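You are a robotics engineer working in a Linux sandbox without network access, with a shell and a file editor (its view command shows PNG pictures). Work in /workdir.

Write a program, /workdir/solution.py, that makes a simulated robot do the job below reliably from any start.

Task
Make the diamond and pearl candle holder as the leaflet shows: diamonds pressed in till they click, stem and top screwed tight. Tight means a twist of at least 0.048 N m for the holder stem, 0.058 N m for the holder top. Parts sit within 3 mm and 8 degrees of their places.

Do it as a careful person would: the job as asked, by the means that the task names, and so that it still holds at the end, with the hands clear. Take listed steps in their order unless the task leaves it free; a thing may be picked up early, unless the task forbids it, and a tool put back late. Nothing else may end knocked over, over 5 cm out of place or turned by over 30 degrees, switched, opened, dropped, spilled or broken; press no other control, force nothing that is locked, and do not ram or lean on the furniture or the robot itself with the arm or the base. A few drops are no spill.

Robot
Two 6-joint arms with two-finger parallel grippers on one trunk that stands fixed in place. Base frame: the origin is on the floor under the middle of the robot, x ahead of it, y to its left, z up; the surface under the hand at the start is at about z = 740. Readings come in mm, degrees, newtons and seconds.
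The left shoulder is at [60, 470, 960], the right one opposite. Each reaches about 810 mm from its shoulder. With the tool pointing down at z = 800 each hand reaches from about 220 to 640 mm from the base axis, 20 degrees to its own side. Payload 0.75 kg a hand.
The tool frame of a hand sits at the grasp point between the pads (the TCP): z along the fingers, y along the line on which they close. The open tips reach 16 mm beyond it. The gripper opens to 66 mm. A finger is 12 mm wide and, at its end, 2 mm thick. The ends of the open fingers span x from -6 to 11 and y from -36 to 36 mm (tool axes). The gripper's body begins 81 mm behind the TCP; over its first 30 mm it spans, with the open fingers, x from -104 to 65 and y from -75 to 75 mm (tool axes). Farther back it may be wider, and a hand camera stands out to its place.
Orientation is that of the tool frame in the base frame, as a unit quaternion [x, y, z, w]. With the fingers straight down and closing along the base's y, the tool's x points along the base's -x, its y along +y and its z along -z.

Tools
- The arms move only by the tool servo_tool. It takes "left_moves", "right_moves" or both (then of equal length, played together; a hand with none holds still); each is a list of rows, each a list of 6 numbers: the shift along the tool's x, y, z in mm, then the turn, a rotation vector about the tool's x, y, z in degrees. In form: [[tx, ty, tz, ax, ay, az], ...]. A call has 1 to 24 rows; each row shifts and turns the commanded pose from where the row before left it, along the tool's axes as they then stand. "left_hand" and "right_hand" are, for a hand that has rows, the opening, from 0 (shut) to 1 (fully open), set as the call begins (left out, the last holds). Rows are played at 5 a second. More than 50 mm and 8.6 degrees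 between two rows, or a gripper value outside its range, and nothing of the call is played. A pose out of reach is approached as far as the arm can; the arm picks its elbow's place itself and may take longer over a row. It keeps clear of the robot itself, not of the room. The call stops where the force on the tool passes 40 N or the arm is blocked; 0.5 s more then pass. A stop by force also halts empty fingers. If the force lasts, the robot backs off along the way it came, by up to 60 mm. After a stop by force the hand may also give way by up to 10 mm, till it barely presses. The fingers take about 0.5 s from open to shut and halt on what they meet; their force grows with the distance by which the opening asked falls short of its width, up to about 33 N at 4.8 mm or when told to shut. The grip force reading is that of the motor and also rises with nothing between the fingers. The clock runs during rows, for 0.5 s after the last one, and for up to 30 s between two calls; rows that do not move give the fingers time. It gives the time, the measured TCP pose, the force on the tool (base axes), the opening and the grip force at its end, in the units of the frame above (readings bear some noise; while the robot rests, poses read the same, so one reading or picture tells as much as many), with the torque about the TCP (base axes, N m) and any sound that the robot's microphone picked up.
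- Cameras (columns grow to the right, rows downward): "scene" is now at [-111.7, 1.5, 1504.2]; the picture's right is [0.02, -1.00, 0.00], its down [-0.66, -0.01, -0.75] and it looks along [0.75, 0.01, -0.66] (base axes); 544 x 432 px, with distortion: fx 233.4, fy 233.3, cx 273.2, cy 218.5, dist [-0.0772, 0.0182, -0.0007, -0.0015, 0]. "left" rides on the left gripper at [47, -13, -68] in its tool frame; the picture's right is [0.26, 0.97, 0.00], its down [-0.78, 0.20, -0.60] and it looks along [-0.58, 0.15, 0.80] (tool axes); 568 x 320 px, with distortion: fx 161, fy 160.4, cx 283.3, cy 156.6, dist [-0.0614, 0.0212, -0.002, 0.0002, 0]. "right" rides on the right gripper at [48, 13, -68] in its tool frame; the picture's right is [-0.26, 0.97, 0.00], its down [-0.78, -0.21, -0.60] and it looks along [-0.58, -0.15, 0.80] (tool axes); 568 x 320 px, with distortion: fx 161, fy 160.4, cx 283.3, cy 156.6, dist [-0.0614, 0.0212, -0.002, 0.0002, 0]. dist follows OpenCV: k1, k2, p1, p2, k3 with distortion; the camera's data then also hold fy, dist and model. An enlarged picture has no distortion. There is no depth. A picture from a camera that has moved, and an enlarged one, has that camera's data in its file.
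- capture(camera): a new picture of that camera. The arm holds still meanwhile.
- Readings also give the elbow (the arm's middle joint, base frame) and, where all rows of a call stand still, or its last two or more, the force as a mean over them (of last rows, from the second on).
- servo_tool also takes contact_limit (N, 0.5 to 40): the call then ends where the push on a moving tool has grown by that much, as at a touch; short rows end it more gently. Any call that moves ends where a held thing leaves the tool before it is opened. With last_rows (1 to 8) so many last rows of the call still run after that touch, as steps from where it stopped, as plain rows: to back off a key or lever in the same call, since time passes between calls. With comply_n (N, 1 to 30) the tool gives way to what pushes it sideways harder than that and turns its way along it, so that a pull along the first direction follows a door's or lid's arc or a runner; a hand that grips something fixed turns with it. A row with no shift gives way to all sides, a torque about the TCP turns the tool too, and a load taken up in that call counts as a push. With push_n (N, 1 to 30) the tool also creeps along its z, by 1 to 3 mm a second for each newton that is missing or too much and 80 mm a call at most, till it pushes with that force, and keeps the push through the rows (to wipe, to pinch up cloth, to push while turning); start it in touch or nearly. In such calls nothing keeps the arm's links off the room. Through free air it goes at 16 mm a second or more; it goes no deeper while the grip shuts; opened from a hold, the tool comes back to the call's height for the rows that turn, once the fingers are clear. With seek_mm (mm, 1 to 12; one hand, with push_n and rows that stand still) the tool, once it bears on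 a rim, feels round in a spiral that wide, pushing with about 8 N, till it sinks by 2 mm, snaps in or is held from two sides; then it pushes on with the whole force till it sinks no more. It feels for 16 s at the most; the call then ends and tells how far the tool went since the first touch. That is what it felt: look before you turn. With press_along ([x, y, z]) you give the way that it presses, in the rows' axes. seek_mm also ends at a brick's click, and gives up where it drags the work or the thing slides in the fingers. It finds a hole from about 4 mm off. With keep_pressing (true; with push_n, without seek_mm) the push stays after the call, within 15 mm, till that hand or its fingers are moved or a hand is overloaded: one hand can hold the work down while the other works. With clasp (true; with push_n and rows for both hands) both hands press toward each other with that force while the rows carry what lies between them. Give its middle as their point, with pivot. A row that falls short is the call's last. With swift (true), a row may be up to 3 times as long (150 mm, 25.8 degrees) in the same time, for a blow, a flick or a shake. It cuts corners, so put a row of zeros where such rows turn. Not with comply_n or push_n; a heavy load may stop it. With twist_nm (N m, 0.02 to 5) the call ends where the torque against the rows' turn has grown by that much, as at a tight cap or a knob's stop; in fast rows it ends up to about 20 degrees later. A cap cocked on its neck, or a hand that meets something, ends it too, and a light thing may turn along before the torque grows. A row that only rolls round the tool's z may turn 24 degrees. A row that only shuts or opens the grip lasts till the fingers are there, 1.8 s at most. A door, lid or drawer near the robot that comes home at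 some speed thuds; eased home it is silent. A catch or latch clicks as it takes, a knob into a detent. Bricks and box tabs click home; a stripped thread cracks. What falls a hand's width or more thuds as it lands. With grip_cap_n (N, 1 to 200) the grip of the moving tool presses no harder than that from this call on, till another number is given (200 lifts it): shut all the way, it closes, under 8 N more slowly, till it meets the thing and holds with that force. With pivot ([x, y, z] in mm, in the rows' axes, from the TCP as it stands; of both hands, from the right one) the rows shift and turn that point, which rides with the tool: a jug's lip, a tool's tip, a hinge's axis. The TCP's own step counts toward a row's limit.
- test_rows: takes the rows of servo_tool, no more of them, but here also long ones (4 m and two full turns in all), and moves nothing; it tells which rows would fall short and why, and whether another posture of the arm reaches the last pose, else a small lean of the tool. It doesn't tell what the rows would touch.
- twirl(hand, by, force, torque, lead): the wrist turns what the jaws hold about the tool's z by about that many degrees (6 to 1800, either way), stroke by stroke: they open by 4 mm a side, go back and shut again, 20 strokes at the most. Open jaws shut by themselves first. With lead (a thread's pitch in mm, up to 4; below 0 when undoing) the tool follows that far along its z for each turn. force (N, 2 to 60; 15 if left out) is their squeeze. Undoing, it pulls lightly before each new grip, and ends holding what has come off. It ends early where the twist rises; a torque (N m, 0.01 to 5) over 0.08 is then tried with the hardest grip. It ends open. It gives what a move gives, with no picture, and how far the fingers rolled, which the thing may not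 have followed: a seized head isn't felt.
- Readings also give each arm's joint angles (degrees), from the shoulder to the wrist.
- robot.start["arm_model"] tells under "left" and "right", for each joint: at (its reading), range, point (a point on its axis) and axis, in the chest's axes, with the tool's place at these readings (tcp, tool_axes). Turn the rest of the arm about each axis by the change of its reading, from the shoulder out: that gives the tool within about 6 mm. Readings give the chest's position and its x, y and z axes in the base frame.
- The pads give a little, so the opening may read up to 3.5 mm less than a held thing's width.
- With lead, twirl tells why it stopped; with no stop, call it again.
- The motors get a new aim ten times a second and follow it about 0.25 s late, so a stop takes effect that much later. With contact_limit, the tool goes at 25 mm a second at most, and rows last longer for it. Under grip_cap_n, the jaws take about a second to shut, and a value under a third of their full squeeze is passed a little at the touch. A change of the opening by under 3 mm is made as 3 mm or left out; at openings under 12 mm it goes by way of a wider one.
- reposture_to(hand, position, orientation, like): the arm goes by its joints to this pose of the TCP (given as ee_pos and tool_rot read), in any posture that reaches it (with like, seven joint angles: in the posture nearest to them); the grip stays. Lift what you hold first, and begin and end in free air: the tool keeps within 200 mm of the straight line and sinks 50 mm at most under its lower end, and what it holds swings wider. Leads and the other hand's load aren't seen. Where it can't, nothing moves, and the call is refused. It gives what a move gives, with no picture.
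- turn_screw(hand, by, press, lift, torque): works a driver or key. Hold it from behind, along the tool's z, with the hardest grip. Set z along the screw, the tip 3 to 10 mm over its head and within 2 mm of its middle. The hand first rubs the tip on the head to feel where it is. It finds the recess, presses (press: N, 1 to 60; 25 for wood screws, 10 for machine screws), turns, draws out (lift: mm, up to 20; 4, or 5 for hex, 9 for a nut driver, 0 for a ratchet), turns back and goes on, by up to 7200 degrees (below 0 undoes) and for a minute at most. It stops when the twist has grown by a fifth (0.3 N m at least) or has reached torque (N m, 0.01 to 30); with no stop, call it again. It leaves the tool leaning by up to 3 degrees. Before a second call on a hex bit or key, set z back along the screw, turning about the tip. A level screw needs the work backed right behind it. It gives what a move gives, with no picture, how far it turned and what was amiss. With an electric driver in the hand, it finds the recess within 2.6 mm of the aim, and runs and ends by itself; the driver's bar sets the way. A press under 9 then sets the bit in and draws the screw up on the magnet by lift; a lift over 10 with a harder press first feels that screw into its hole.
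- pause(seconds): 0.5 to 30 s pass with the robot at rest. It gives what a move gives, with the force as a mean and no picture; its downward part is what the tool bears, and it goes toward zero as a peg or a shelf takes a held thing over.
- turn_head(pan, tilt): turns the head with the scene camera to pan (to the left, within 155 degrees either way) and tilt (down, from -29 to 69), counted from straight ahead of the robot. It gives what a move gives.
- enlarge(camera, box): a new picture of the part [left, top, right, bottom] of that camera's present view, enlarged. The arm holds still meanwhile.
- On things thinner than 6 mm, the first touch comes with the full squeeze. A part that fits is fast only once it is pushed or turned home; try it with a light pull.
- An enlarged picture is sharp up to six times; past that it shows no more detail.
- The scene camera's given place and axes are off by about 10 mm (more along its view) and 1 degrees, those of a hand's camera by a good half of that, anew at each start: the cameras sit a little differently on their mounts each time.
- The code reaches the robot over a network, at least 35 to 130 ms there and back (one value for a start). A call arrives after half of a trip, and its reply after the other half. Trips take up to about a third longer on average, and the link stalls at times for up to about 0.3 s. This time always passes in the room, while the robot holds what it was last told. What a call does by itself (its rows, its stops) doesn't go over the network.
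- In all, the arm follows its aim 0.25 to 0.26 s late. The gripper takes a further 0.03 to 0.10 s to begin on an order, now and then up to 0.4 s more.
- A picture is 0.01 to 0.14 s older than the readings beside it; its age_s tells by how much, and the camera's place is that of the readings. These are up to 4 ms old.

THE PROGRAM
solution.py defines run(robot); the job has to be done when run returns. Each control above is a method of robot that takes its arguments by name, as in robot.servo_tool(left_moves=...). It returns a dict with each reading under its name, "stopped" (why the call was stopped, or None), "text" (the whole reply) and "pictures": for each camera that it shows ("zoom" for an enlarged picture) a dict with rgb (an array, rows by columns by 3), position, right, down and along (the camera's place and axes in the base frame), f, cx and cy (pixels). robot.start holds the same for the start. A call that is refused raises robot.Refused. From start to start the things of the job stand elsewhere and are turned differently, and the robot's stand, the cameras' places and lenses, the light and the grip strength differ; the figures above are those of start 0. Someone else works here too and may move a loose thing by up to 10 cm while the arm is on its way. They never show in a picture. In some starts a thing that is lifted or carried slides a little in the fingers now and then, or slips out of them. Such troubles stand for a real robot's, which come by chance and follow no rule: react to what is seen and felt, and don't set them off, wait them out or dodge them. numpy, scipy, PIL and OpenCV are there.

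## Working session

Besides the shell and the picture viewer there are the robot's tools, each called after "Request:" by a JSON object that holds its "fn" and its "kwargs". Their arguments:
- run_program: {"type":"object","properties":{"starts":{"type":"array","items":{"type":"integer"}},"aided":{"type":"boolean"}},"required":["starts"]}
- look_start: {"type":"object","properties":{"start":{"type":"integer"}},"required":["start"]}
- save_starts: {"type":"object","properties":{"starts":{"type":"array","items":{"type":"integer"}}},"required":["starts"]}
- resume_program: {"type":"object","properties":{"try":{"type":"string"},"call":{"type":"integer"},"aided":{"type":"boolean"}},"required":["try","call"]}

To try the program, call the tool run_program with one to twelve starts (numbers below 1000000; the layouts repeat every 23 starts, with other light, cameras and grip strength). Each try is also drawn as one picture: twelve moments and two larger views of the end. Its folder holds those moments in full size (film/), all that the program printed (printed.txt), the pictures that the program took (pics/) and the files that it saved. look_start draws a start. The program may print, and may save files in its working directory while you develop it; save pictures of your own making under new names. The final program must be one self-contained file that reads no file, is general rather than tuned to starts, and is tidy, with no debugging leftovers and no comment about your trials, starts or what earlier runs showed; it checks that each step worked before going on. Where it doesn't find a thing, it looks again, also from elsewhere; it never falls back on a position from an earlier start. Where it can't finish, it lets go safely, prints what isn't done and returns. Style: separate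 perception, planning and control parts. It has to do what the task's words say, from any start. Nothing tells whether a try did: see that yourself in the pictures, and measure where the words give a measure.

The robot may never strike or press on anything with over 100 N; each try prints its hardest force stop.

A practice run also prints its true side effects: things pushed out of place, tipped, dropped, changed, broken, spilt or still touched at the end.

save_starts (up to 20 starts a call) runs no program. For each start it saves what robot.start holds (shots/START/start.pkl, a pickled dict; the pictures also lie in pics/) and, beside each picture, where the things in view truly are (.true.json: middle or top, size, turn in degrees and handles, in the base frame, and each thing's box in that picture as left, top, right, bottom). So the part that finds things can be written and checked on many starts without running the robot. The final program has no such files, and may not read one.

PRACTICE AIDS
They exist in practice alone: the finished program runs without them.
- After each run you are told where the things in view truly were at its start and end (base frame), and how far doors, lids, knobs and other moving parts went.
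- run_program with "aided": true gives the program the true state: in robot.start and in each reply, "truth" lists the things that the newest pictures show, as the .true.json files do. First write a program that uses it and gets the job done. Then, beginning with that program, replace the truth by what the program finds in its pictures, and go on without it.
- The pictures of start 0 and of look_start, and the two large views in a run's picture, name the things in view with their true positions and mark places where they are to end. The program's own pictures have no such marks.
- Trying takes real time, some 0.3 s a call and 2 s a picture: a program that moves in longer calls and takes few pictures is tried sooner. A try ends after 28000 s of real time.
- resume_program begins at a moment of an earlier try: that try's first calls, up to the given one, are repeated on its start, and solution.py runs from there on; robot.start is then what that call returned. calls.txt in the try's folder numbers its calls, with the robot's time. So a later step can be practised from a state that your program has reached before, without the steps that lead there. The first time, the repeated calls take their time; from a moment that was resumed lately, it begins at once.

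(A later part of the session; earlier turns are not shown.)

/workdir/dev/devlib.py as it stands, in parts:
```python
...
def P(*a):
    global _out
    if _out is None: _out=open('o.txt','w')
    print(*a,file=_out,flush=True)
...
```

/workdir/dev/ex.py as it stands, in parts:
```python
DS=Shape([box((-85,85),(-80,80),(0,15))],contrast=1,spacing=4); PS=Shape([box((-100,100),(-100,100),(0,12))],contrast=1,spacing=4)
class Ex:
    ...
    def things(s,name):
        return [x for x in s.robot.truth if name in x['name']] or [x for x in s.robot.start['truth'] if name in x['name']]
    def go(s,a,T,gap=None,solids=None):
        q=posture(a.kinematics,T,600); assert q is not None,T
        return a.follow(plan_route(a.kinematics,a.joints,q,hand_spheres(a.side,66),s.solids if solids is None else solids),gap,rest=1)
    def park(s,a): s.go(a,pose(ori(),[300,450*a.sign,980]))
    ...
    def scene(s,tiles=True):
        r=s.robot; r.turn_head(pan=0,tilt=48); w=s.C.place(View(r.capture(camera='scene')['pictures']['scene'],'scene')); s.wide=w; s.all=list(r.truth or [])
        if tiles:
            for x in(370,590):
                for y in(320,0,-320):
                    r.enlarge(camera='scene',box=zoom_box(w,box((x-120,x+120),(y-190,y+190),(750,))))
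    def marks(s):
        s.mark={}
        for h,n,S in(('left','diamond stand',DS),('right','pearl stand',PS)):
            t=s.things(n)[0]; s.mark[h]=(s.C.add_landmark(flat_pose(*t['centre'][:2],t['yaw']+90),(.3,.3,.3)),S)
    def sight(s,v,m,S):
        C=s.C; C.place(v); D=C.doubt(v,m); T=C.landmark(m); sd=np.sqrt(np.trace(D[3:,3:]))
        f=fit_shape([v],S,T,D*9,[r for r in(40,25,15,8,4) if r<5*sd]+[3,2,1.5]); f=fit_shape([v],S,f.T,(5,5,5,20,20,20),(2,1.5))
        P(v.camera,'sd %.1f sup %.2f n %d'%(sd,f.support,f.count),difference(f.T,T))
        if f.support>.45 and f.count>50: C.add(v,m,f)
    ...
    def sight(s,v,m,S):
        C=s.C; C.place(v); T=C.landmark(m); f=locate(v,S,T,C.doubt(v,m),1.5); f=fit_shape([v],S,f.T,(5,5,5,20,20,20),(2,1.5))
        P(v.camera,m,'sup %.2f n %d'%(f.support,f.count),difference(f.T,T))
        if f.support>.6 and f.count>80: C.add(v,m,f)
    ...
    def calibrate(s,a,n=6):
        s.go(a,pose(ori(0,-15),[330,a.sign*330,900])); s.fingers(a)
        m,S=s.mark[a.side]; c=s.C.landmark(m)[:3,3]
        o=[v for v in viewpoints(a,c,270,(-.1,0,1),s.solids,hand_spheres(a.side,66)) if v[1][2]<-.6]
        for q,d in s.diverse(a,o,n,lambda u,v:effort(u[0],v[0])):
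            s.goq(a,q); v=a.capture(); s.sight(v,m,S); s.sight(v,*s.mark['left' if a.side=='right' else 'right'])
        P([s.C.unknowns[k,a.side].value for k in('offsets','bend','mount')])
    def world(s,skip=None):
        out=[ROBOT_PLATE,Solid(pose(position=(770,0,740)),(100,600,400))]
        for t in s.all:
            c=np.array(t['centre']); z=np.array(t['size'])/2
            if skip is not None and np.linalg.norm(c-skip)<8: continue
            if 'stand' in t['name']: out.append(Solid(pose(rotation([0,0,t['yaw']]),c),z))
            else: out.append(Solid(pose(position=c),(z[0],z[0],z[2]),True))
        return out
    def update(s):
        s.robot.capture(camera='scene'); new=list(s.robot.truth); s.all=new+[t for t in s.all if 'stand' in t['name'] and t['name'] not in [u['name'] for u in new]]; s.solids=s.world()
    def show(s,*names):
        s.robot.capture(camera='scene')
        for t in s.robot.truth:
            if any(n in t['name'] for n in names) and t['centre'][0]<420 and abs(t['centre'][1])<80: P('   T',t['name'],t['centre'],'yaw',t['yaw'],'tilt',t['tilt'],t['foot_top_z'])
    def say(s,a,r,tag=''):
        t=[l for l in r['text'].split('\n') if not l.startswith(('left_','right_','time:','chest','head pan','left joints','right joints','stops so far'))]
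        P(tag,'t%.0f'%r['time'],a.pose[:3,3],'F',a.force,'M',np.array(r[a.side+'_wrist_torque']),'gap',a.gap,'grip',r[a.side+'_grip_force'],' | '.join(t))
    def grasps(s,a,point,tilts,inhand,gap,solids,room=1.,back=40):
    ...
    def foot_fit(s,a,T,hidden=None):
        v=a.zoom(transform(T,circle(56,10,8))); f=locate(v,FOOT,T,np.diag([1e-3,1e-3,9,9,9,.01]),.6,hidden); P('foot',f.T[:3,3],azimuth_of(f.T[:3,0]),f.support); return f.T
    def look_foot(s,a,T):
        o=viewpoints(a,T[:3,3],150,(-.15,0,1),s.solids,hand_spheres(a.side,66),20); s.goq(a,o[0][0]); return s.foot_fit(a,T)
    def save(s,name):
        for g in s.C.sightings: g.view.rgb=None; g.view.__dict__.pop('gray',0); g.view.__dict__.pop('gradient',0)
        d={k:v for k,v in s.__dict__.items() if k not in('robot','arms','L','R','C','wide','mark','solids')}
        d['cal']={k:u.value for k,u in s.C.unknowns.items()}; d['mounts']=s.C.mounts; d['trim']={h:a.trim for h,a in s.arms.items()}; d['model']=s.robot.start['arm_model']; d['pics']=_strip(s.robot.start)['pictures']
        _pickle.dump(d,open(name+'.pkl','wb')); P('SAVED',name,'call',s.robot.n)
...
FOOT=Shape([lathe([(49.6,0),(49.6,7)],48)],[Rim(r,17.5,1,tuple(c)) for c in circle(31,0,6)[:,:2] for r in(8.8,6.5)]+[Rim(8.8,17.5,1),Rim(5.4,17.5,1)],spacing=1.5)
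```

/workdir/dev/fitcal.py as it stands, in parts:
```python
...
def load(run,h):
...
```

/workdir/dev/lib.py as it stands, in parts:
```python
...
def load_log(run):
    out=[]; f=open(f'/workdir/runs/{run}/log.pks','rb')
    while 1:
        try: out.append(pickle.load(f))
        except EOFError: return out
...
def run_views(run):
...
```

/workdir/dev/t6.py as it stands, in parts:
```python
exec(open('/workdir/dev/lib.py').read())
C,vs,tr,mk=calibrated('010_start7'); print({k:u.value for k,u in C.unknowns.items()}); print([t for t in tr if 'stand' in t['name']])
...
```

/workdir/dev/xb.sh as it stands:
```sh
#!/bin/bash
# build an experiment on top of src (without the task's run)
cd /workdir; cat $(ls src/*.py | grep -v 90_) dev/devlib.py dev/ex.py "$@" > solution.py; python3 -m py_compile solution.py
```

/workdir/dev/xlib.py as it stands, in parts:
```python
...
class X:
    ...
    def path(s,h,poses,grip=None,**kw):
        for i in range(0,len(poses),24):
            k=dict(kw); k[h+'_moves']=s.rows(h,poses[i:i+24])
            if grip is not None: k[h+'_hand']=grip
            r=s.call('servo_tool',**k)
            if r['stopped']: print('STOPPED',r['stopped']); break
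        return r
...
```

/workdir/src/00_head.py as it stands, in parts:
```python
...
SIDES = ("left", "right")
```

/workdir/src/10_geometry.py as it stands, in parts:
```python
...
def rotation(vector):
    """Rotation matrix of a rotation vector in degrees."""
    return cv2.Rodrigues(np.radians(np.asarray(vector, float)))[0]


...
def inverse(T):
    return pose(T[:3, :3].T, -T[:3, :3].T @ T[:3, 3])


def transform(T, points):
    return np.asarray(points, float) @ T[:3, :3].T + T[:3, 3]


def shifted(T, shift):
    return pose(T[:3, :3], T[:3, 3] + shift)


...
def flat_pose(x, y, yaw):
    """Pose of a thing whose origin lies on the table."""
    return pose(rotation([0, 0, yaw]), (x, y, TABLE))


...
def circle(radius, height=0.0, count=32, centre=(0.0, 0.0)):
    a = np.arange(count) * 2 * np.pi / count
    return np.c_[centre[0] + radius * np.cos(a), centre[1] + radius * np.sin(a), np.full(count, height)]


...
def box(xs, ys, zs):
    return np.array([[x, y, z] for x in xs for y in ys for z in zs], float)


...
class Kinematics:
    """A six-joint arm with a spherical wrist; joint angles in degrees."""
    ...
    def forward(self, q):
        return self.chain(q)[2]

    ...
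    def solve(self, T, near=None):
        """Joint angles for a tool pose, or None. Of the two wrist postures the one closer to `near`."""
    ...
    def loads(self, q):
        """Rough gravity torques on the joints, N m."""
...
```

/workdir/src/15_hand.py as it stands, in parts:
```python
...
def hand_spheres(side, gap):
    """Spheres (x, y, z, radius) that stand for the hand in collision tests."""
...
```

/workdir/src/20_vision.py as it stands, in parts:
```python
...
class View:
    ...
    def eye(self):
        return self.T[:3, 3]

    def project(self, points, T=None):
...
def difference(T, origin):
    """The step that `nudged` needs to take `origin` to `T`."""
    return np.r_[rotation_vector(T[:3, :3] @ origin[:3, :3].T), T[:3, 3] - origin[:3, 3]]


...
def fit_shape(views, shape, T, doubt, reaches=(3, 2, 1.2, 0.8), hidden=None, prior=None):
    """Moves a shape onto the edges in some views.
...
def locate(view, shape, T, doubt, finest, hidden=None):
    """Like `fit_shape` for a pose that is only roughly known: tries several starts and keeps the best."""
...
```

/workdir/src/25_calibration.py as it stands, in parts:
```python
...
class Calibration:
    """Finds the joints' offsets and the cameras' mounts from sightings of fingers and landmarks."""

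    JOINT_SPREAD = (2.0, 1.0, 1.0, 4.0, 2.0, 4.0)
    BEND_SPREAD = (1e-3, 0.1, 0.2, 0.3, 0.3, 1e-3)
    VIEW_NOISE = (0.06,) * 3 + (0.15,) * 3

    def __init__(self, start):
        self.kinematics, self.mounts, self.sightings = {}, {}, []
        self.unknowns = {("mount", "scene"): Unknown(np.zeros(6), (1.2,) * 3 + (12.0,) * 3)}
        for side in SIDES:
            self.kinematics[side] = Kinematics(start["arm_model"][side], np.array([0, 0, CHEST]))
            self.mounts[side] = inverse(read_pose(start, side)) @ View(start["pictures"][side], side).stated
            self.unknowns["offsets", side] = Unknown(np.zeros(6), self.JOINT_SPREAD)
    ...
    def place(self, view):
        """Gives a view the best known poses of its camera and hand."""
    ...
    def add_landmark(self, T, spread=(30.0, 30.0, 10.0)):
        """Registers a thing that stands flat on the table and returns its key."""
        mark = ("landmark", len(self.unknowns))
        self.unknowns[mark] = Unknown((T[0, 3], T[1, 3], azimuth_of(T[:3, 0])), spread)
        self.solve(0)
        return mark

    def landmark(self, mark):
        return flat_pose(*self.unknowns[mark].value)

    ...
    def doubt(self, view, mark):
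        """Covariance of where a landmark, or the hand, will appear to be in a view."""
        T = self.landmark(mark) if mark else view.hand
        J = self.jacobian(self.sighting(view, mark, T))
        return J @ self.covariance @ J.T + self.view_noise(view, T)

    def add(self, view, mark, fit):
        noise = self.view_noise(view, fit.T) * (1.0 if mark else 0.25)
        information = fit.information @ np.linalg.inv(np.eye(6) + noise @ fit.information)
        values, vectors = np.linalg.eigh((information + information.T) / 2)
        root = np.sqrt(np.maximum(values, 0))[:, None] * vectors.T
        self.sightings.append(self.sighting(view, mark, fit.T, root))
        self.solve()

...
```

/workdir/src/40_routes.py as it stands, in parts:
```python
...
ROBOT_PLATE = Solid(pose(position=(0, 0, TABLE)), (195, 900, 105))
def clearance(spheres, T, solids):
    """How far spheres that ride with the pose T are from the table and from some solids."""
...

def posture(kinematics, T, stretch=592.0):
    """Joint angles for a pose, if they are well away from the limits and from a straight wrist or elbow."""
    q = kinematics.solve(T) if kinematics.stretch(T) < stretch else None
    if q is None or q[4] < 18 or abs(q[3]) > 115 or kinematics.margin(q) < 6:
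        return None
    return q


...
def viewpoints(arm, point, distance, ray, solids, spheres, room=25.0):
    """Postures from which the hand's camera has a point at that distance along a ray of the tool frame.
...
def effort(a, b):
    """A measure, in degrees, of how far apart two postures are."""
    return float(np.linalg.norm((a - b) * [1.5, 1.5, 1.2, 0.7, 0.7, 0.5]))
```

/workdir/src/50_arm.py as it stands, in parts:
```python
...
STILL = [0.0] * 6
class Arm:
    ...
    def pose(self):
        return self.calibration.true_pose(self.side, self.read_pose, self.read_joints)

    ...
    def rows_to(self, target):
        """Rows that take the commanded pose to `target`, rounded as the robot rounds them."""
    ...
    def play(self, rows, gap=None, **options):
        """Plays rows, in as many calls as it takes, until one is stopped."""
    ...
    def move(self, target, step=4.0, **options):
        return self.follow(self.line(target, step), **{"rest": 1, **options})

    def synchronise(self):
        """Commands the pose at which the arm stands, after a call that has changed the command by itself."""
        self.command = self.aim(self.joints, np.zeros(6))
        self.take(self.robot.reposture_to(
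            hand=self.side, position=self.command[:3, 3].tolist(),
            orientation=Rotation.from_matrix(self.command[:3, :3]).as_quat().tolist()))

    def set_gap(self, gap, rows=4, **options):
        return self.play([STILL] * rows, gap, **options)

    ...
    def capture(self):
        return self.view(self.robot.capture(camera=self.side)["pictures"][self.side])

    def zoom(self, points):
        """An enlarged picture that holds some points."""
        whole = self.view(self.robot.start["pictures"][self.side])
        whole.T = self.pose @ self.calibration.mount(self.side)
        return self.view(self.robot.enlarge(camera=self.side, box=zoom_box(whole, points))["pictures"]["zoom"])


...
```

```bash
cd /workdir && cut -c1-200 runs/014_start2/o.txt; echo; grep -v "sup" runs/014_start8/o.txt | cut -c1-220 | head -60
```

```text
fingers sup 0.94 n 241 [-0.79 -0.16 -0.09  0.42  5.06  0.46]
left ('landmark', 7) sup 0.98 n 172 [ 3.62 -1.31 -5.94 -5.01 -1.72 -6.23]
left ('landmark', 7) sup 0.98 n 172 [ 0.05 -0.47  0.17  1.05 -0.54  0.83]
left ('landmark', 7) sup 0.97 n 165 [-0.26 -0.33  0.16  2.24 -0.98  2.39]
left ('landmark', 7) sup 0.98 n 97 [-0.02 -0.15 -0.11  0.13 -1.6   1.79]
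left ('landmark', 7) sup 0.98 n 151 [-0.04  0.21 -0.04 -1.    0.29 -0.68]
left ('landmark', 7) sup 0.98 n 171 [ 0.1   0.29  0.02  0.25 -0.19 -0.28]
left ('landmark', 7) sup 0.99 n 114 [-0.13  0.2  -0.02  0.53 -0.26  0.43]
left ('landmark', 7) sup 0.79 n 160 [ 0.31  0.24 -0.14 -0.73 -0.8  -0.83]
left ('landmark', 7) sup 0.96 n 131 [ 0.03  0.11 -0.    0.42  0.02  0.48]
left ('landmark', 7) sup 0.92 n 172 [ 0.31 -0.23  0.2  -0.76 -0.63 -0.71]
left ('landmark', 7) sup 0.99 n 172 [-0.03  0.12 -0.04 -0.38 -0.28 -0.3 ]
left ('landmark', 7) sup 0.79 n 170 [ 0.08  0.17 -0.11 -0.09  0.1  -0.14]
left ('landmark', 7) sup 0.99 n 155 [ 0.01  0.34 -0.01 -0.23 -0.08 -0.25]
left ('landmark', 7) sup 0.98 n 171 [-0.21  0.24  0.    0.22  0.26 -0.28]
left ('landmark', 7) sup 0.95 n 154 [ 0.09  0.01  0.02 -0.27  0.13  0.2 ]
left ('landmark', 7) sup 0.91 n 158 [ 0.13 -0.18  0.03  0.57 -0.85 -0.02]
left ('landmark', 7) sup 0.91 n 155 [ 0.14  0.09 -0.04  0.12 -0.28 -0.39]
left ('landmark', 9) sup 0.72 n 653 [0.19 0.38 0.37 1.62 0.72 1.48]
left ('landmark', 7) sup 0.98 n 168 [ 0.13  0.61  0.01  0.73 -0.19 -1.31]
left ('landmark', 7) sup 0.98 n 165 [-0.02  0.22  0.02 -0.09  0.04 -0.46]
left ('landmark', 9) sup 0.86 n 653 [-0.14  0.28  0.1   1.45 -0.77  1.13]
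left ('landmark', 9) sup 0.06 n 653 [ 0.23 -1.88  1.41  1.48  0.96 -1.74]
left ('landmark', 7) sup 0.97 n 172 [ 0.03  0.34  0.21  1.17  0.49 -0.52]
left ('landmark', 7) sup 0.98 n 158 [-0.08  0.32 -0.11  0.03  0.08 -0.17]
left ('landmark', 7) sup 0.99 n 167 [ 0.19  0.42  0.14 -0.02 -0.65 -0.26]
left ('landmark', 7) sup 0.97 n 156 [-0.04  0.38 -0.02  0.56 -0.67 -0.47]
[array([-1.08, -0.43,  0.53,  3.06, -0.7 ,  3.59]), array([ 0.  ,  0.03, -0.03, -0.22, -0.2 ,  0.  ]), array([-0.54,  0.23,  0.48, -5.1 , -1.66, -1.8 ])]
fingers sup 1.00 n 233 [-0.09 -0.71 -0.12 -0.14 -0.21  1.76]
touch [300.  250.  755.7]
0 t103 [299.08 250.27 758.56] F [ 1.   -0.06  3.28] M [0.16 0.19 0.07] gap 20.1 grip 0.1 
1 t104 [299.3  250.33 757.57] F [ 0.68 -0.74  3.3 ] M [0.09 0.17 0.07] gap 20.1 grip 0.0 
2 t105 [299.12 250.33 756.28] F [ 0.16 -0.22  3.64] M [0.14 0.17 0.05] gap 20.1 grip 0.2 
3 t107 [299.1  250.3  756.08] F [-1.67  1.52  8.88] M [0.   0.14 0.06] gap 19.8 grip 0.0 
4 t108 [299.22 250.22 756.08] F [-2.37  2.59 13.13] M [0.01 0.19 0.05] gap 19.8 grip 0.0 
5 t109 [299.23 250.11 755.98] F [-3.11  2.4  17.56] M [-0.06  0.22  0.03] gap 19.4 grip 0.0 
6 t110 [299.33 250.02 755.97] F [-3.44  3.36 25.13] M [-0.06  0.34  0.03] gap 19.4 grip 0.0 
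7 t111 [299.34 249.91 755.98] F [-5.05  4.7  28.9 ] M [-0.15  0.36  0.04] gap 19.0 grip 0.1 
8 t112 [299.33 249.89 755.98] F [-7.68  7.5  31.59] M [-0.13  0.36  0.01] gap 19.0 grip 0.0 
9 t114 [299.34 249.79 755.98] F [-8.81  7.62 35.38] M [-0.17  0.39  0.04] gap 18.6 grip 0.1 
10 t115 [299.11 250.3  756.07] F [-9.66  8.48 37.1 ] M [-0.15 -0.16 -0.02] gap 19.8 grip 0.0 stopped in row 3 (left hand): the force on the tool passed its limit at 43 N (the readings are from after t

[array([-0.95,  0.42, -0.48,  1.77,  1.95, -1.88]), array([ 0.  , -0.02, -0.  , -0.22, -0.02,  0.  ]), array([-0.16,  0.11,  0.02, -4.6 , -3.92, 11.55])]
touch [300.  250.  755.7]
0 t102 [298.29 250.61 759.32] F [-1.1   0.93  2.96] M [0.12 0.18 0.06] gap 20.4 grip 0.0 
1 t103 [298.2  250.63 758.52] F [-1.36  1.32  3.  ] M [0.09 0.14 0.06] gap 20.4 grip 0.0 
2 t104 [298.23 250.54 756.51] F [-1.58  0.9   2.98] M [0.1  0.15 0.04] gap 20.4 grip 0.1 
3 t106 [298.21 250.66 755.4 ] F [-1.27  1.04  3.23] M [0.12 0.16 0.06] gap 20.4 grip 0.0 
4 t107 [298.33 250.66 755.3 ] F [-1.93  1.53  7.16] M [0.05 0.16 0.02] gap 20.4 grip 0.1 
5 t108 [298.43 250.66 755.29] F [-3.22  2.89 12.15] M [0.03 0.17 0.04] gap 20.4 grip 0.0 
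6 t109 [298.43 250.66 755.19] F [-4.32  4.42 16.3 ] M [0.01 0.16 0.07] gap 20.4 grip 0.0 
7 t110 [298.53 250.67 755.19] F [-6.36  5.85 23.84] M [0.   0.28 0.  ] gap 20.1 grip 0.0 
8 t111 [298.53 250.67 755.19] F [-6.88  6.03 24.85] M [-0.01  0.24  0.  ] gap 20.1 grip 0.0 
9 t112 [298.64 250.68 755.09] F [-8.03  7.6  29.82] M [0.06 0.35 0.03] gap 20.1 grip 0.1 
10 t114 [298.64 250.68 755.09] F [-9.51  8.95 35.17] M [0.07 0.34 0.02] gap 20.1 grip 0.1 
11 t114 [298.32 250.67 755.3 ] F [-1.3  2.3  3.1] M [-0.17 -0.11  0.01] gap 20.4 grip 0.1 stopped in row 2 (left hand): the force on the tool passed its limit at 42 N (the readings are from after the stop); the commanded
skip (270, 60)
skip (380, 580)
[array([-0.13, -0.29,  0.21,  0.73, -0.52,  5.66]), array([ 0.  ,  0.02,  0.01,  0.03, -0.01,  0.  ]), array([ 0.08, -0.3 ,  0.21,  1.24,  0.81, -5.95])]
touch [ 300.  -250.   755.7]
0 t228 [ 300.66 -250.65  759.9 ] F [1.17 0.94 3.28] M [-0.14  0.16  0.02] gap 20.4 grip 0.0 
1 t230 [ 300.74 -250.63  759.  ] F [1.43 1.1  3.53] M [-0.1   0.17 -0.04] gap 20.4 grip 0.0 
2 t231 [ 300.29 -250.74  757.5 ] F [0.24 0.1  3.38] M [-0.11  0.2  -0.02] gap 20.4 grip 0.0 
3 t232 [ 300.06 -251.1   756.2 ] F [-0.5  -1.35  9.7 ] M [-0.07  0.2  -0.06] gap 20.4 grip 0.1 
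4 t233 [ 300.06 -251.1   756.2 ] F [-1.01 -1.7  11.3 ] M [-0.16  0.26 -0.04] gap 20.4 grip 0.1 
5 t234 [ 300.06 -251.1   756.2 ] F [-1.57 -2.22 14.36] M [-0.28  0.31 -0.02] gap 20.4 grip 0.1 
6 t235 [ 300.04 -251.08  756.2 ] F [-2.52 -3.42 18.56] M [-0.29  0.36 -0.02] gap 20.4 grip 0.1 
7 t236 [ 300.19 -251.16  756.11] F [-4.38 -5.21 26.13] M [-0.44  0.43 -0.05] gap 20.4 grip 0.1 
8 t238 [ 300.29 -251.17  756.11] F [-5.47 -5.91 30.23] M [-0.48  0.54 -0.02] gap 20.4 grip 0.0 
9 t239 [ 300.27 -251.14  756.11] F [-6.63 -6.79 33.62] M [-0.55  0.52  0.  ] gap 20.4 grip 0.1 
10 t240 [ 300.25 -250.66  756.11] F [-7.35 -6.16 37.77] M [-0.7   0.62 -0.04] gap 21.8 grip 4.1 
11 t241 [ 299.97 -250.98  756.2 ] F [-7.93 -6.74 38.71] M [ 0.08 -0.09 -0.01] gap 20.7 grip 0.1 stopped in row 3 (right hand): the force on the tool passed its limit at 43 N (the readings are from after the stop); the co
skip (270, -60)
skip (380, -580)
```

```bash
cd /workdir
cat > dev/fit4.py <<'E'
import sys; sys.path.insert(0,'/workdir/dev')
from lib import *
exec(open('/workdir/dev/ex.py').read().split('\n')[-2])
out={}
for run in('014_start2','014_start3','014_start8'):
    st,vs=run_views(run); L=load_log(run); C=Calibration(st); tr=[v for v in vs if v.camera=='scene'][0].truth+st['truth']; mk={}
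    for h,n,S,o in(('left','diamond stand',DS,90),('right','pearl stand',PS,90),('foot','holder foot',FOOT,0)):
        t=[t for t in tr if t['name']==n][0]; mk[h]=C.add_landmark(flat_pose(*t['centre'][:2],t['yaw']+o),(.3,.3,.3)),S
    for h in SIDES:
        ob=[]; hv=[v for v in vs if v.camera==h]
        if not hv: continue
        for rnd in(0,1):
          for v in hv:
            C.place(v); r=[l[2] for l in L[:v.i] if not isinstance(l[2],str) and 'left_ee_pos' in l[2]][-1]
            cs={k:np.linalg.norm(v.project(C.landmark(m)[:3,3])-[284,160]) for k,(m,S) in mk.items()}; key=min(cs,key=cs.get)
            if cs[key]>260: continue
            m,S=mk[key]
            if key=='foot' and not rnd: continue
            f=locate(v,S,C.landmark(m),C.doubt(v,m),1.5); f=fit_shape([v],S,f.T,(5,5,5,20,20,20),(2,1.5,1))
            if f.support>.6 and f.count>80:
                if not rnd: C.add(v,m,f)
                else: ob.append(dict(key=key,seen=inverse(v.T)@f.T,info=f.information,R=v.T[:3,:3],q=v.joints,tool=pose(v.stated[:3,:3]@C.mounts[h][:3,:3].T,v.tool),F=r[h+'_force'],M=r[h+'_wrist_torque'],sup=f.support,focal=v.focal[0]))
        out[run,h]=ob,C.kinematics[h].__dict__,C.mounts[h],{k:C.unknowns[m].value for k,(m,S) in mk.items()}; print(run,h,len(ob))
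pickle.dump(out,open('/tmp/ob.pkl','wb'))
E
python3 dev/fit4.py
cat > dev/fit5.py <<'E'
import sys; sys.path.insert(0,'/workdir/dev')
from lib import *
out=pickle.load(open('/tmp/ob.pkl','rb'))
b=list(range(12))
sets={'base':b,'+bend':b+[12,13,14,15],'+f':b+[16],'+cxy':b+[17,18],'+tilt':b+[19,20,21],'+scale':b+list(range(22,28)),'+playload':b+[28,29],'+sin':b+list(range(30,42)),'+len':b+[42,43,44],'+h':b+[45],'+f+tilt+h':b+[16,19,20,21,45]}
for key,(ob,kd,M,mk) in out.items():
    K=Kinematics.__new__(Kinematics); K.__dict__=dict(kd); print(key); ob=[o for o in ob if o['key']!='foot']; lm=mk[ob[0]['key']]
    for o in ob:
        o['ld']=K.loads(o['q']); o['rel']=inverse(K.forward(o['q']))@o['tool']
        lever=np.eye(6); lever[3:,:3]=np.radians(np.cross(np.eye(3),o['R']@o['seen'][:3,3])).T
        N=lever@np.diag([.03**2]*3+[.1**2]*3)@lever.T; I=o['info']@np.linalg.inv(np.eye(6)+N@o['info']); w,V=np.linalg.eigh((I+I.T)/2); o['root']=np.sqrt(np.maximum(w,0))[:,None]*V.T
    for nm,idx in sets.items():
        def full(y): x=np.zeros(46); x[idx]=y[:-3]; return x
        def rs(y):
            x=full(y); r=[]; K.upper=kd['upper']+x[42]; K.fore=kd['fore']+x[43]
            for o in ob:
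                q=o['q']; ld=o['ld']; q=q+x[:6]+np.r_[0,x[12:16],0]*ld+x[22:28]*q/100+np.r_[0,0,0,x[28:30],0]*np.tanh(ld/.1)+x[30:36]*np.sin(np.radians(q))+x[36:42]*np.cos(np.radians(q))
                T=K.forward(q)@o['rel']@M@pose(rotation(x[6:9]),x[9:12]); S=o['seen'].copy(); S[2,3]*=1+x[16]/100; S[:2,3]+=x[17:19]/161*S[2,3]
                W=T@S; W=pose(rotation([x[19],x[20],0]),K.shoulder+[0,0,x[21]])@shifted(W,-K.shoulder)
                r.append(difference(W,flat_pose(*(lm+y[-3:]))))
            return np.array(r)
        f=lambda y:np.r_[np.concatenate([o['root']@r for o,r in zip(ob,rs(y))]),y[:-3]*.1,y[-3:]*3]
        s=least_squares(f,np.zeros(len(idx)+3),loss='soft_l1',max_nfev=8); y=s.x; r=rs(y)
        print('%-10s cost %6.1f'%(nm,s.cost),'rms',np.sqrt((r**2).mean(0)),'mean',r.mean(0)[:2],'off',y[:5],'x',y[12:-3],flush=True)
E
python3 dev/fit5.py | cut -c1-210
```

```text
014_start2 left 25
014_start3 left 23
014_start8 left 26
014_start8 right 23
('014_start2', 'left')
base       cost  503.0 rms [0.79 0.77 0.39 0.92 0.69 0.7 ] mean [ 0.38 -0.09] off [-1.21 -0.14  0.22  3.13 -0.55] x []
+bend      cost 2453.2 rms [1.72 1.15 2.27 4.16 4.42 4.01] mean [ 1.61 -0.93] off [-0.57 -0.04 -0.02  1.69 -0.2 ] x [ 0.01 -0.07  0.14 -0.08]
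+f         cost  531.3 rms [0.8  0.76 0.41 1.   0.9  0.74] mean [ 0.42 -0.03] off [-1.24 -0.03  0.15  3.13 -0.5 ] x [-0.25]
+cxy       cost  479.5 rms [0.71 0.69 0.34 0.98 0.79 0.76] mean [ 0.38 -0.07] off [-1.22 -0.14  0.25  3.12 -0.55] x [-0.54  0.04]
+tilt      cost  494.9 rms [0.74 0.85 0.41 0.89 0.75 0.76] mean [-0.09  0.18] off [-1.41 -0.12  0.32  3.17 -0.68] x [-0.52  0.26  0.06]
+scale     cost  539.4 rms [0.82 0.83 0.42 0.93 0.73 0.77] mean [ 0.42 -0.12] off [-1.17 -0.13  0.13  3.1  -0.55] x [-0.09  0.05  0.04 -0.19  0.01 -0.07]
+playload  cost  522.0 rms [0.81 0.8  0.38 0.96 0.64 0.71] mean [ 0.37 -0.12] off [-1.22 -0.12  0.23  3.15 -0.61] x [-0.06 -0.02]
+sin       cost  677.1 rms [0.86 0.81 0.38 1.71 1.   1.07] mean [ 0.4  -0.09] off [-0.75 -0.03  0.02  2.04 -0.22] x [-0.29  0.02 -0.   -0.1  -0.12 -0.02 -0.61 -0.03 -0.1   1.46 -0.13 -0.18]
+len       cost  504.2 rms [0.79 0.77 0.39 0.93 0.7  0.71] mean [ 0.38 -0.08] off [-1.22 -0.13  0.22  3.14 -0.55] x [ 0.05 -0.07 -0.  ]
+h         cost  503.0 rms [0.79 0.77 0.39 0.92 0.69 0.7 ] mean [ 0.38 -0.09] off [-1.21 -0.14  0.22  3.13 -0.55] x [0.]
+f+tilt+h  cost  485.2 rms [0.72 0.84 0.41 0.89 0.8  0.8 ] mean [-0.    0.18] off [-1.44  0.05  0.2   3.21 -0.63] x [-0.3  -0.45  0.17  0.01  0.  ]
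('014_start3', 'left')
base       cost  313.7 rms [0.51 0.49 0.32 0.81 0.97 0.59] mean [0.25 0.15] off [-0.31  0.39 -0.23  1.06  0.03] x []
+bend      cost  594.8 rms [0.53 0.51 0.28 1.73 2.12 1.51] mean [0.39 0.1 ] off [-0.23  0.12 -0.12  0.76  0.08] x [ 0.04 -0.03 -0.08  0.04]
+f         cost  219.3 rms [0.36 0.35 0.22 0.69 0.76 0.6 ] mean [0.2  0.02] off [-0.34  0.05  0.01  1.05 -0.07] x [0.85]
+cxy       cost  287.3 rms [0.39 0.4  0.26 0.97 0.84 0.72] mean [0.18 0.22] off [-0.4   0.42 -0.25  1.21  0.1 ] x [-0.05  0.71]
+tilt      cost  296.2 rms [0.49 0.47 0.32 0.74 0.74 0.66] mean [0.16 0.11] off [-0.44  0.43 -0.14  1.18 -0.  ] x [-0.07 -0.14 -0.16]
+scale     cost  361.4 rms [0.6  0.54 0.4  0.85 0.94 0.76] mean [0.15 0.1 ] off [-0.29  0.35 -0.11  1.22 -0.04] x [-0.36 -0.11 -0.04  0.1  -0.1  -0.04]
+playload  cost  321.8 rms [0.54 0.52 0.33 0.83 0.89 0.64] mean [0.25 0.14] off [-0.31  0.4  -0.23  1.04  0.04] x [-0.09  0.  ]
+sin       cost  281.2 rms [0.51 0.5  0.37 0.67 0.73 0.64] mean [0.18 0.14] off [-0.2   0.23 -0.14  0.91 -0.01] x [-0.34 -0.13 -0.07 -0.03 -0.09 -0.04 -0.05  0.21  0.15  0.28  0.07 -0.04]
+len       cost  309.7 rms [0.51 0.49 0.33 0.76 0.96 0.58] mean [0.24 0.13] off [-0.32  0.36 -0.23  1.06  0.03] x [-0.15  0.1  -0.  ]
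+h         cost  313.7 rms [0.51 0.49 0.32 0.81 0.97 0.59] mean [0.25 0.15] off [-0.31  0.39 -0.23  1.06  0.03] x [-0.]
+f+tilt+h  cost  233.9 rms [0.35 0.35 0.24 0.77 0.85 0.64] mean [0.17 0.03] off [-0.37 -0.04 -0.07  1.04  0.  ] x [ 0.89 -0.01  0.14 -0.02 -0.  ]
('014_start8', 'left')
base       cost  782.2 rms [0.81 0.66 0.42 1.93 2.79 1.81] mean [0.5  0.45] off [-0.99  1.94 -1.7   1.67  2.53] x []
+bend      cost 2901.9 rms [ 1.25  1.08  0.84  6.9  10.19  6.  ] mean [ 0.8  -0.39] off [-0.15  0.04 -0.05  0.15  0.3 ] x [ 0.19 -0.06 -0.04 -0.02]
+f         cost  536.3 rms [0.59 0.43 0.27 1.43 1.84 1.12] mean [0.33 0.06] off [-1.04  0.84 -0.9   1.72  2.28] x [2.82]
+cxy       cost  817.2 rms [0.62 0.45 0.37 1.98 3.01 2.09] mean [0.49 0.29] off [-0.99  2.06 -1.96  1.51  2.51] x [-1.06 -0.23]
+tilt      cost  857.2 rms [1.07 0.62 0.5  1.41 2.84 2.48] mean [0.75 0.06] off [-0.89  2.41 -1.78  1.6   2.65] x [ 0.02 -0.77 -0.58]
+scale     cost  998.3 rms [0.83 0.7  0.51 2.02 2.94 3.32] mean [0.35 0.06] off [-0.24  1.82 -0.6   1.31  1.26] x [-1.42  0.13 -0.72  0.81  0.38  0.1 ]
+playload  cost  832.0 rms [0.96 0.72 0.43 2.19 1.58 2.1 ] mean [0.39 0.34] off [-0.81  2.21 -1.77  1.62  2.39] x [-0.6  -0.39]
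+sin       cost  727.0 rms [0.68 0.67 0.55 1.58 1.43 2.19] mean [0.23 0.26] off [-0.49  1.02 -0.82  1.02  0.96] x [-1.29 -0.01 -0.64  0.62  0.62 -0.03  0.42  1.05  0.51  0.72  0.54  0.2 ]
+len       cost  990.9 rms [0.7  0.78 0.62 2.75 2.66 3.02] mean [0.25 0.6 ] off [-1.03  2.22 -2.36  1.91  3.1 ] x [-0.15  0.67  0.  ]
+h         cost  782.3 rms [0.81 0.66 0.42 1.93 2.79 1.81] mean [0.5  0.45] off [-0.99  1.94 -1.7   1.67  2.53] x [-0.]
+f+tilt+h  cost  632.3 rms [0.53 0.58 0.31 1.93 1.62 1.45] mean [-0.    0.34] off [-1.    1.33 -1.35  1.76  2.35] x [ 2.3  -0.15  0.07 -0.32  0.  ]
('014_start8', 'right')
base       cost  336.4 rms [0.51 0.62 0.25 0.78 1.6  0.78] mean [-0.27 -0.4 ] off [-0.22 -0.72  0.54  0.74 -0.58] x []
+bend      cost 2102.5 rms [1.96 1.87 3.57 2.08 3.21 3.07] mean [-1.63 -1.02] off [-0.25 -0.05  0.06  0.63 -0.46] x [-0.09  0.13  0.1   0.03]
+f         cost  279.4 rms [0.54 0.56 0.29 0.58 1.07 0.65] mean [-0.37 -0.29] off [-0.22 -0.42  0.39  0.74 -0.59] x [-1.11]
+cxy       cost  320.1 rms [0.53 0.63 0.3  1.08 1.18 0.71] mean [-0.25 -0.42] off [-0.25 -0.68  0.52  0.68 -0.67] x [0.39 0.6 ]
+tilt      cost  605.4 rms [0.72 0.99 0.36 1.79 2.75 1.25] mean [ 0.29 -0.31] off [-0.81 -0.62  0.57  0.92 -0.47] x [0.98 0.2  0.16]
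+scale     cost  557.9 rms [0.8  0.92 0.4  1.35 1.95 1.18] mean [-0.62 -0.49] off [-0.42 -0.83  0.32  0.78 -0.25] x [ 0.6   0.1   0.17 -0.43  0.07 -0.25]
+playload  cost  607.7 rms [0.76 1.05 0.38 1.98 2.04 1.18] mean [-0.52 -0.49] off [-0.33 -0.77  0.38  0.97 -0.29] x [0.37 0.17]
+sin       cost  444.5 rms [0.64 0.8  0.83 1.17 1.01 0.59] mean [-0.31 -0.47] off [-0.17 -0.5   0.35  0.57 -0.25] x [ 0.38  0.21  0.31 -0.35 -0.15  0.05 -0.4  -0.57 -0.14  0.36 -0.12 -0.13]
+len       cost  332.8 rms [0.52 0.61 0.24 0.79 1.58 0.71] mean [-0.28 -0.38] off [-0.23 -0.69  0.52  0.72 -0.58] x [ 0.27 -0.3   0.  ]
+h         cost  336.4 rms [0.51 0.62 0.25 0.78 1.6  0.78] mean [-0.27 -0.4 ] off [-0.22 -0.72  0.54  0.74 -0.58] x [-0.]
+f+tilt+h  cost  536.1 rms [0.65 0.98 0.57 1.15 1.89 0.73] mean [-0.01 -0.27] off [-0.68 -0.43  0.42  0.8  -0.52] x [-0.88  0.83  0.29  0.11 -0.  ]
```

```bash
cd /workdir && python3 - <<'E'
s=open('dev/fit5.py').read()
s=s.replace("s=least_squares(f,np.zeros(len(idx)+3),loss='soft_l1',max_nfev=8); y=s.x; r=rs(y)","""y=np.zeros(len(idx)+3); y[:12]=y0
        for it in range(6):
            e=f(y)
            if it<2: J=np.array([(f(y+.01*d)-e)/.01 for d in np.eye(len(y))]).T
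            w=1/np.sqrt(1+(e/(2 if it>1 else 50))**2); y=y-np.linalg.solve((J.T*w)@J,(J.T*w)@e)
        r=rs(y); cost=(4*(np.sqrt(1+(f(y)/2)**2)-1)).sum(); y0=y[:12] if nm=='base' else y0""").replace("s.cost","cost").replace("    for nm,idx in","    y0=np.zeros(12)\n    for nm,idx in").replace("'mean',r.mean(0)[:2],","")
s=s.replace("'+sin':b+list(range(30,42)),","").replace("'+h':b+[45],'+f+tilt+h':b+[16,19,20,21,45]","'+f+tilt':b+[16,19,20,21],'+f+bend':b+[16,12,13,14,15]")
open('dev/fit5.py','w').write(s)
E
python3 dev/fit5.py | cut -c1-170
```

```text
('014_start2', 'left')
base       cost  166.2 rms [0.17 0.19 0.06 0.3  0.37 0.34] off [-1.16 -0.31  0.35  3.09 -0.68] x []
+bend      cost  102.7 rms [0.11 0.15 0.06 0.27 0.27 0.17] off [-1.17 -0.04  0.34  3.09 -0.65] x [-0.   -0.05 -0.36 -0.28]
+f         cost  143.1 rms [0.16 0.2  0.07 0.27 0.36 0.28] off [-1.16 -0.34  0.39  3.09 -0.68] x [-0.62]
+cxy       cost  164.6 rms [0.17 0.19 0.06 0.31 0.38 0.33] off [-1.16 -0.31  0.35  3.09 -0.68] x [0.11 0.28]
+tilt      cost   79.4 rms [0.09 0.1  0.05 0.31 0.28 0.22] off [-1.12  0.57  0.17  3.1  -0.74] x [-0.22 -0.71 -0.73]
+scale     cost  120.9 rms [0.13 0.15 0.08 0.3  0.31 0.25] off [-1.21 -0.35 -0.15  3.08 -0.8 ] x [ 0.14  0.45  0.43  0.21  0.33 -0.  ]
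+playload  cost  120.3 rms [0.12 0.17 0.06 0.29 0.3  0.21] off [-1.16 -0.16  0.26  3.08 -0.68] x [-0.1  -0.07]
+len       cost  163.9 rms [0.17 0.18 0.06 0.3  0.38 0.32] off [-1.19 -0.34  0.37  3.09 -0.68] x [0.62 0.4  0.  ]
+f+tilt    cost   68.9 rms [0.09 0.09 0.06 0.28 0.28 0.19] off [-1.11  0.48  0.21  3.1  -0.73] x [-0.41 -0.19 -0.68 -0.87]
+f+bend    cost   95.3 rms [0.1  0.16 0.06 0.23 0.28 0.16] off [-1.16 -0.09  0.29  3.09 -0.66] x [-0.37 -0.   -0.02 -0.32 -0.29]
('014_start3', 'left')
base       cost   92.4 rms [0.21 0.14 0.06 0.38 0.24 0.18] off [-0.38 -0.04  0.07  1.1  -0.09] x []
+bend      cost   85.5 rms [0.2  0.14 0.07 0.38 0.22 0.15] off [-0.38  0.07  0.11  1.11 -0.06] x [-0.01 -0.03  0.05  0.01]
+f         cost   83.0 rms [0.21 0.14 0.06 0.34 0.22 0.2 ] off [-0.38 -0.08  0.11  1.1  -0.1 ] x [-0.37]
+cxy       cost   88.7 rms [0.22 0.13 0.06 0.36 0.24 0.19] off [-0.38 -0.03  0.06  1.1  -0.08] x [0.43 0.09]
+tilt      cost   50.7 rms [0.07 0.13 0.06 0.35 0.22 0.22] off [-0.48 -0.25  0.15  1.08 -0.07] x [-0.25  0.11 -1.58]
+scale     cost   71.0 rms [0.18 0.15 0.06 0.34 0.25 0.16] off [-0.45 -0.17 -0.24  1.11 -0.05] x [ 0.24  0.25  0.28 -0.08  0.09  0.03]
+playload  cost   90.5 rms [0.2  0.14 0.06 0.39 0.23 0.17] off [-0.38 -0.07  0.09  1.1  -0.08] x [0.03 0.  ]
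+len       cost   78.5 rms [0.2  0.14 0.06 0.33 0.22 0.16] off [-0.4  -0.14  0.12  1.1  -0.07] x [0.7  0.91 0.  ]
+f+tilt    cost   39.5 rms [0.08 0.12 0.06 0.3  0.19 0.19] off [-0.48 -0.33  0.19  1.08 -0.07] x [-0.38 -0.24  0.15 -1.46]
+f+bend    cost   76.4 rms [0.2  0.14 0.06 0.34 0.19 0.17] off [-0.38  0.02  0.05  1.11 -0.08] x [-0.4  -0.01  0.    0.07 -0.02]
('014_start8', 'left')
base       cost  153.6 rms [0.17 0.15 0.05 0.4  0.38 0.28] off [-0.85  0.04 -0.11  1.74  1.93] x []
+bend      cost  141.3 rms [0.16 0.17 0.05 0.39 0.37 0.27] off [-0.89  0.35 -0.45  1.75  1.96] x [-0.02  0.05 -0.15 -0.16]
+f         cost  111.8 rms [0.16 0.15 0.05 0.26 0.31 0.29] off [-0.85 -0.02 -0.05  1.75  1.9 ] x [-0.81]
+cxy       cost  153.5 rms [0.17 0.15 0.05 0.4  0.38 0.28] off [-0.85  0.04 -0.11  1.74  1.93] x [-0.06 -0.06]
+tilt      cost  127.8 rms [0.12 0.15 0.05 0.39 0.4  0.31] off [-0.96  0.26 -0.14  1.72  1.93] x [-0.35 -0.1  -1.26]
+scale     cost  126.7 rms [0.15 0.18 0.06 0.39 0.34 0.32] off [-1.03 -0.22 -0.49  1.75  1.91] x [ 0.46  0.42  0.42  0.    0.25 -0.  ]
+playload  cost  149.8 rms [0.16 0.15 0.05 0.41 0.37 0.27] off [-0.86  0.1  -0.15  1.74  1.93] x [-0.04 -0.02]
+len       cost  102.3 rms [0.16 0.17 0.05 0.27 0.34 0.27] off [-0.95 -0.11 -0.    1.75  1.93] x [2.12 1.44 0.  ]
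+f+tilt    cost   92.2 rms [0.11 0.14 0.05 0.25 0.31 0.32] off [-0.94  0.16 -0.08  1.73  1.9 ] x [-0.74 -0.29 -0.05 -0.8 ]
+f+bend    cost  103.9 rms [0.16 0.15 0.05 0.26 0.31 0.25] off [-0.85  0.12 -0.3   1.75  1.91] x [-0.79 -0.01  0.05 -0.07 -0.16]
('014_start8', 'right')
base       cost   62.4 rms [0.11 0.25 0.06 0.26 0.23 0.48] off [-0.19 -0.08  0.1   0.72 -0.51] x []
+bend      cost   59.3 rms [0.1  0.25 0.06 0.24 0.23 0.44] off [-0.21  0.03  0.06  0.71 -0.49] x [-0.01 -0.01 -0.1  -0.03]
+f         cost   54.5 rms [0.1  0.25 0.06 0.24 0.22 0.47] off [-0.19 -0.09  0.11  0.71 -0.52] x [-0.41]
+cxy       cost   61.6 rms [0.11 0.25 0.06 0.26 0.24 0.48] off [-0.19 -0.09  0.11  0.72 -0.51] x [0.03 0.22]
+tilt      cost   55.9 rms [0.09 0.25 0.06 0.25 0.25 0.47] off [-0.23 -0.01  0.09  0.7  -0.51] x [ 0.13 -0.06 -0.56]
+scale     cost   49.9 rms [0.1  0.24 0.06 0.27 0.21 0.43] off [-0.27 -0.28 -0.11  0.71 -0.52] x [0.33 0.36 0.27 0.   0.15 0.  ]
+playload  cost   61.3 rms [0.11 0.25 0.06 0.25 0.24 0.46] off [-0.2  -0.06  0.08  0.71 -0.51] x [-0.02 -0.01]
+len       cost   58.2 rms [0.1  0.25 0.06 0.24 0.21 0.45] off [-0.23 -0.13  0.13  0.71 -0.5 ] x [0.73 0.56 0.  ]
+f+tilt    cost   48.8 rms [0.09 0.25 0.06 0.23 0.24 0.46] off [-0.23 -0.05  0.11  0.7  -0.51] x [-0.4   0.12 -0.04 -0.57]
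+f+bend    cost   52.9 rms [0.1  0.25 0.06 0.23 0.22 0.45] off [-0.2  -0.03  0.03  0.71 -0.52] x [-0.41 -0.    0.01 -0.07 -0.04]
```

```bash
cd /workdir
python3 - <<'E'
import re
s=open('src/25_calibration.py').read()
s=s.replace("BEND_SPREAD = (1e-3, 0.1, 0.2, 0.3, 0.3, 1e-3)","BEND_SPREAD = (1e-3, 0.02, 0.04, 0.2, 0.2, 1e-3)").replace("VIEW_NOISE = (0.06,) * 3 + (0.15,) * 3","VIEW_NOISE = (0.1,) * 3 + (0.25,) * 3").replace("(2.0, 1.0, 1.0, 4.0, 2.0, 4.0)","(1.5, 0.6, 0.6, 4.0, 2.0, 4.0)")
open('src/25_calibration.py','w').write(s)
s=open('src/40_routes.py').read()
s=s.replace("stretch=592.0","stretch=580.0")
open('src/40_routes.py','w').write(s)
for f in('dev/ex.py','dev/lib.py'):
    s=open(f).read()
    s=s.replace("box((-85,85),(-80,80),(0,15))","box((-84.65,84.65),(-79.65,79.65),(0,15))").replace("box((-100,100),(-100,100),(0,12))","box((-99.6,99.6),(-99.6,99.6),(0,12))")
    s=s.replace("""o=[v for v in viewpoints(a,c,270,(-.1,0,1),s.solids,hand_spheres(a.side,66)) if v[1][2]<-.6]""","""o=[v for d in(270,200) for v in viewpoints(a,c,d,(-.2,0,1),s.solids,hand_spheres(a.side,66)) if v[1][2]<-.6]""")
    s=s.replace("v=a.capture(); s.sight(v,m,S); s.sight(v,*s.mark['left' if a.side=='right' else 'right'])","s.sight(a.zoom(transform(s.C.landmark(m),S.solids[0]*1.2)),m,S)")
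    s=s.replace("f=locate(v,FOOT,T,np.diag([1e-3,1e-3,9,9,9,.01]),.6,hidden)","f=locate(v,FOOT,T,np.diag([1e-3,1e-3,9,9,9,1]),.6,hidden)")
    open(f,'w').write(s)
E
cat > dev/e10.py <<'E'
def run(robot):
    x=Ex(robot); r=x.robot; L,R=x.L,x.R
    for a in(L,R): x.park(a)
    x.scene(False); x.marks(); x.solids=x.world()
    x.calibrate(L,6); x.park(L); x.calibrate(R,6); x.update(); t=x.things('foot')[0]; F=flat_pose(*t['centre'][:2],t['yaw'])
    F=x.look_foot(R,F); x.F=F; x.save('s0')
    G=x.grasps(R,F[:3,3]+Z*14.5,(0,10,-10,20,-20,30,-30,40,-40),np.array([4,0,12.5]),28,x.world(np.array(t['centre'])))
    x.go(R,shifted(G,Z*35),28); F2=x.foot_fit(R,F); G=shifted(G,F2[:3,3]-F[:3,3]); F=F2; x.say(R,R.move(shifted(G,Z*10))); x.say(R,R.move(G,3),'down'); P(G[:3,3])
    x.say(R,R.set_gap(0,5),'shut'); held=inverse(R.pose)@F
    x.say(R,R.move(shifted(G,Z*30),6,rest=4),'lift'); R.zoom(transform(R.pose@held,circle(56,10,8))); r.capture(camera='scene'); P(x.things('foot'))
    if R.gap<5: return
    best=None
    for yaw in range(0,360,10):
        T=flat_pose(335,0,yaw)@inverse(held); q=posture(R.kinematics,T)
        if q is not None and clearance(hand_spheres('right',28),T,[ROBOT_PLATE])>5 and (best is None or effort(q,R.joints)<best[0]): best=effort(q,R.joints),T,yaw
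    G=best[1]; x.say(R,R.move(shifted(G,Z*30),20),'carry'); x.say(R,R.move(shifted(G,Z*8)));
    x.say(R,R.move(shifted(G,-Z*1),3),'down'); P(G[:3,3],best[2]); x.say(R,R.set_gap(28),'open'); R.move(shifted(R.pose,Z*50),10); x.park(R); x.update(); x.show('foot')
    t=x.things('foot')[0]; x.F=F=x.look_foot(L,flat_pose(*t['centre'][:2],t['yaw'])); x.save('s1')
    for n in range(2):
        d=min([t for t in x.all if 'diamond' in t['name'] and t['tilt']==0 and 'stand' not in t['name'] and t['centre'][0]>420],key=lambda t:np.linalg.norm(np.array(t['centre'])-L.kinematics.shoulder)); c=np.array(d['centre'])
        G=x.grasps(L,c+Z*3.5,(0,10,-10,20,-20),np.array([3.5,0,9]),34,x.world(c))
        x.go(L,shifted(G,Z*35),34); L.zoom(circle(18,c[2],8,c[:2])); L.move(shifted(G,Z*10)); x.say(L,L.move(G,3),'down'); P(G[:3,3])
        x.say(L,L.set_gap(0,5),'shut'); held=inverse(L.pose)@pose(position=c+Z*3.5); held[1,3]=0; P('held',held[:3,3])
        x.say(L,L.move(shifted(G,Z*45),6,rest=4),'lift'); L.zoom(transform(L.pose@held,box(*[(-16,16)]*3)))
        k=np.argsort(transform(F,circle(31,0,6))[:,1])[-1-2*n]; S=lambda:transform(F,circle(31,18+6+10.5,6))[k]; G=x.grasps(L,S(),(0,),held[:3,3],30,[ROBOT_PLATE])
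        x.go(L,shifted(G,Z*30)); F=x.foot_fit(L,F); G=shifted(G,S()-(G@held)[:3,3]); L.move(shifted(G,Z*8)); x.say(L,L.move(G,3),'above'); P(G[:3,3])
        for j in range(1,30):
            rep=L.play(L.rows_to(shifted(L.command,-Z*1.5))+[STILL]*2); x.say(L,rep,j)
            if j%4==0: x.show('diamond','foot')
            if 'click' in rep['text'] or rep['stopped'] or (n==0 and L.force[2]>9): break
        x.show('diamond','foot'); L.synchronise(); L.set_gap(32); L.move(shifted(L.pose,Z*50),10); x.show('diamond','foot'); x.F=F=x.foot_fit(L,F); x.update(); x.save('s%d'%(2+n))
E
dev/xb.sh dev/e10.py
```

```text
(no output)
```

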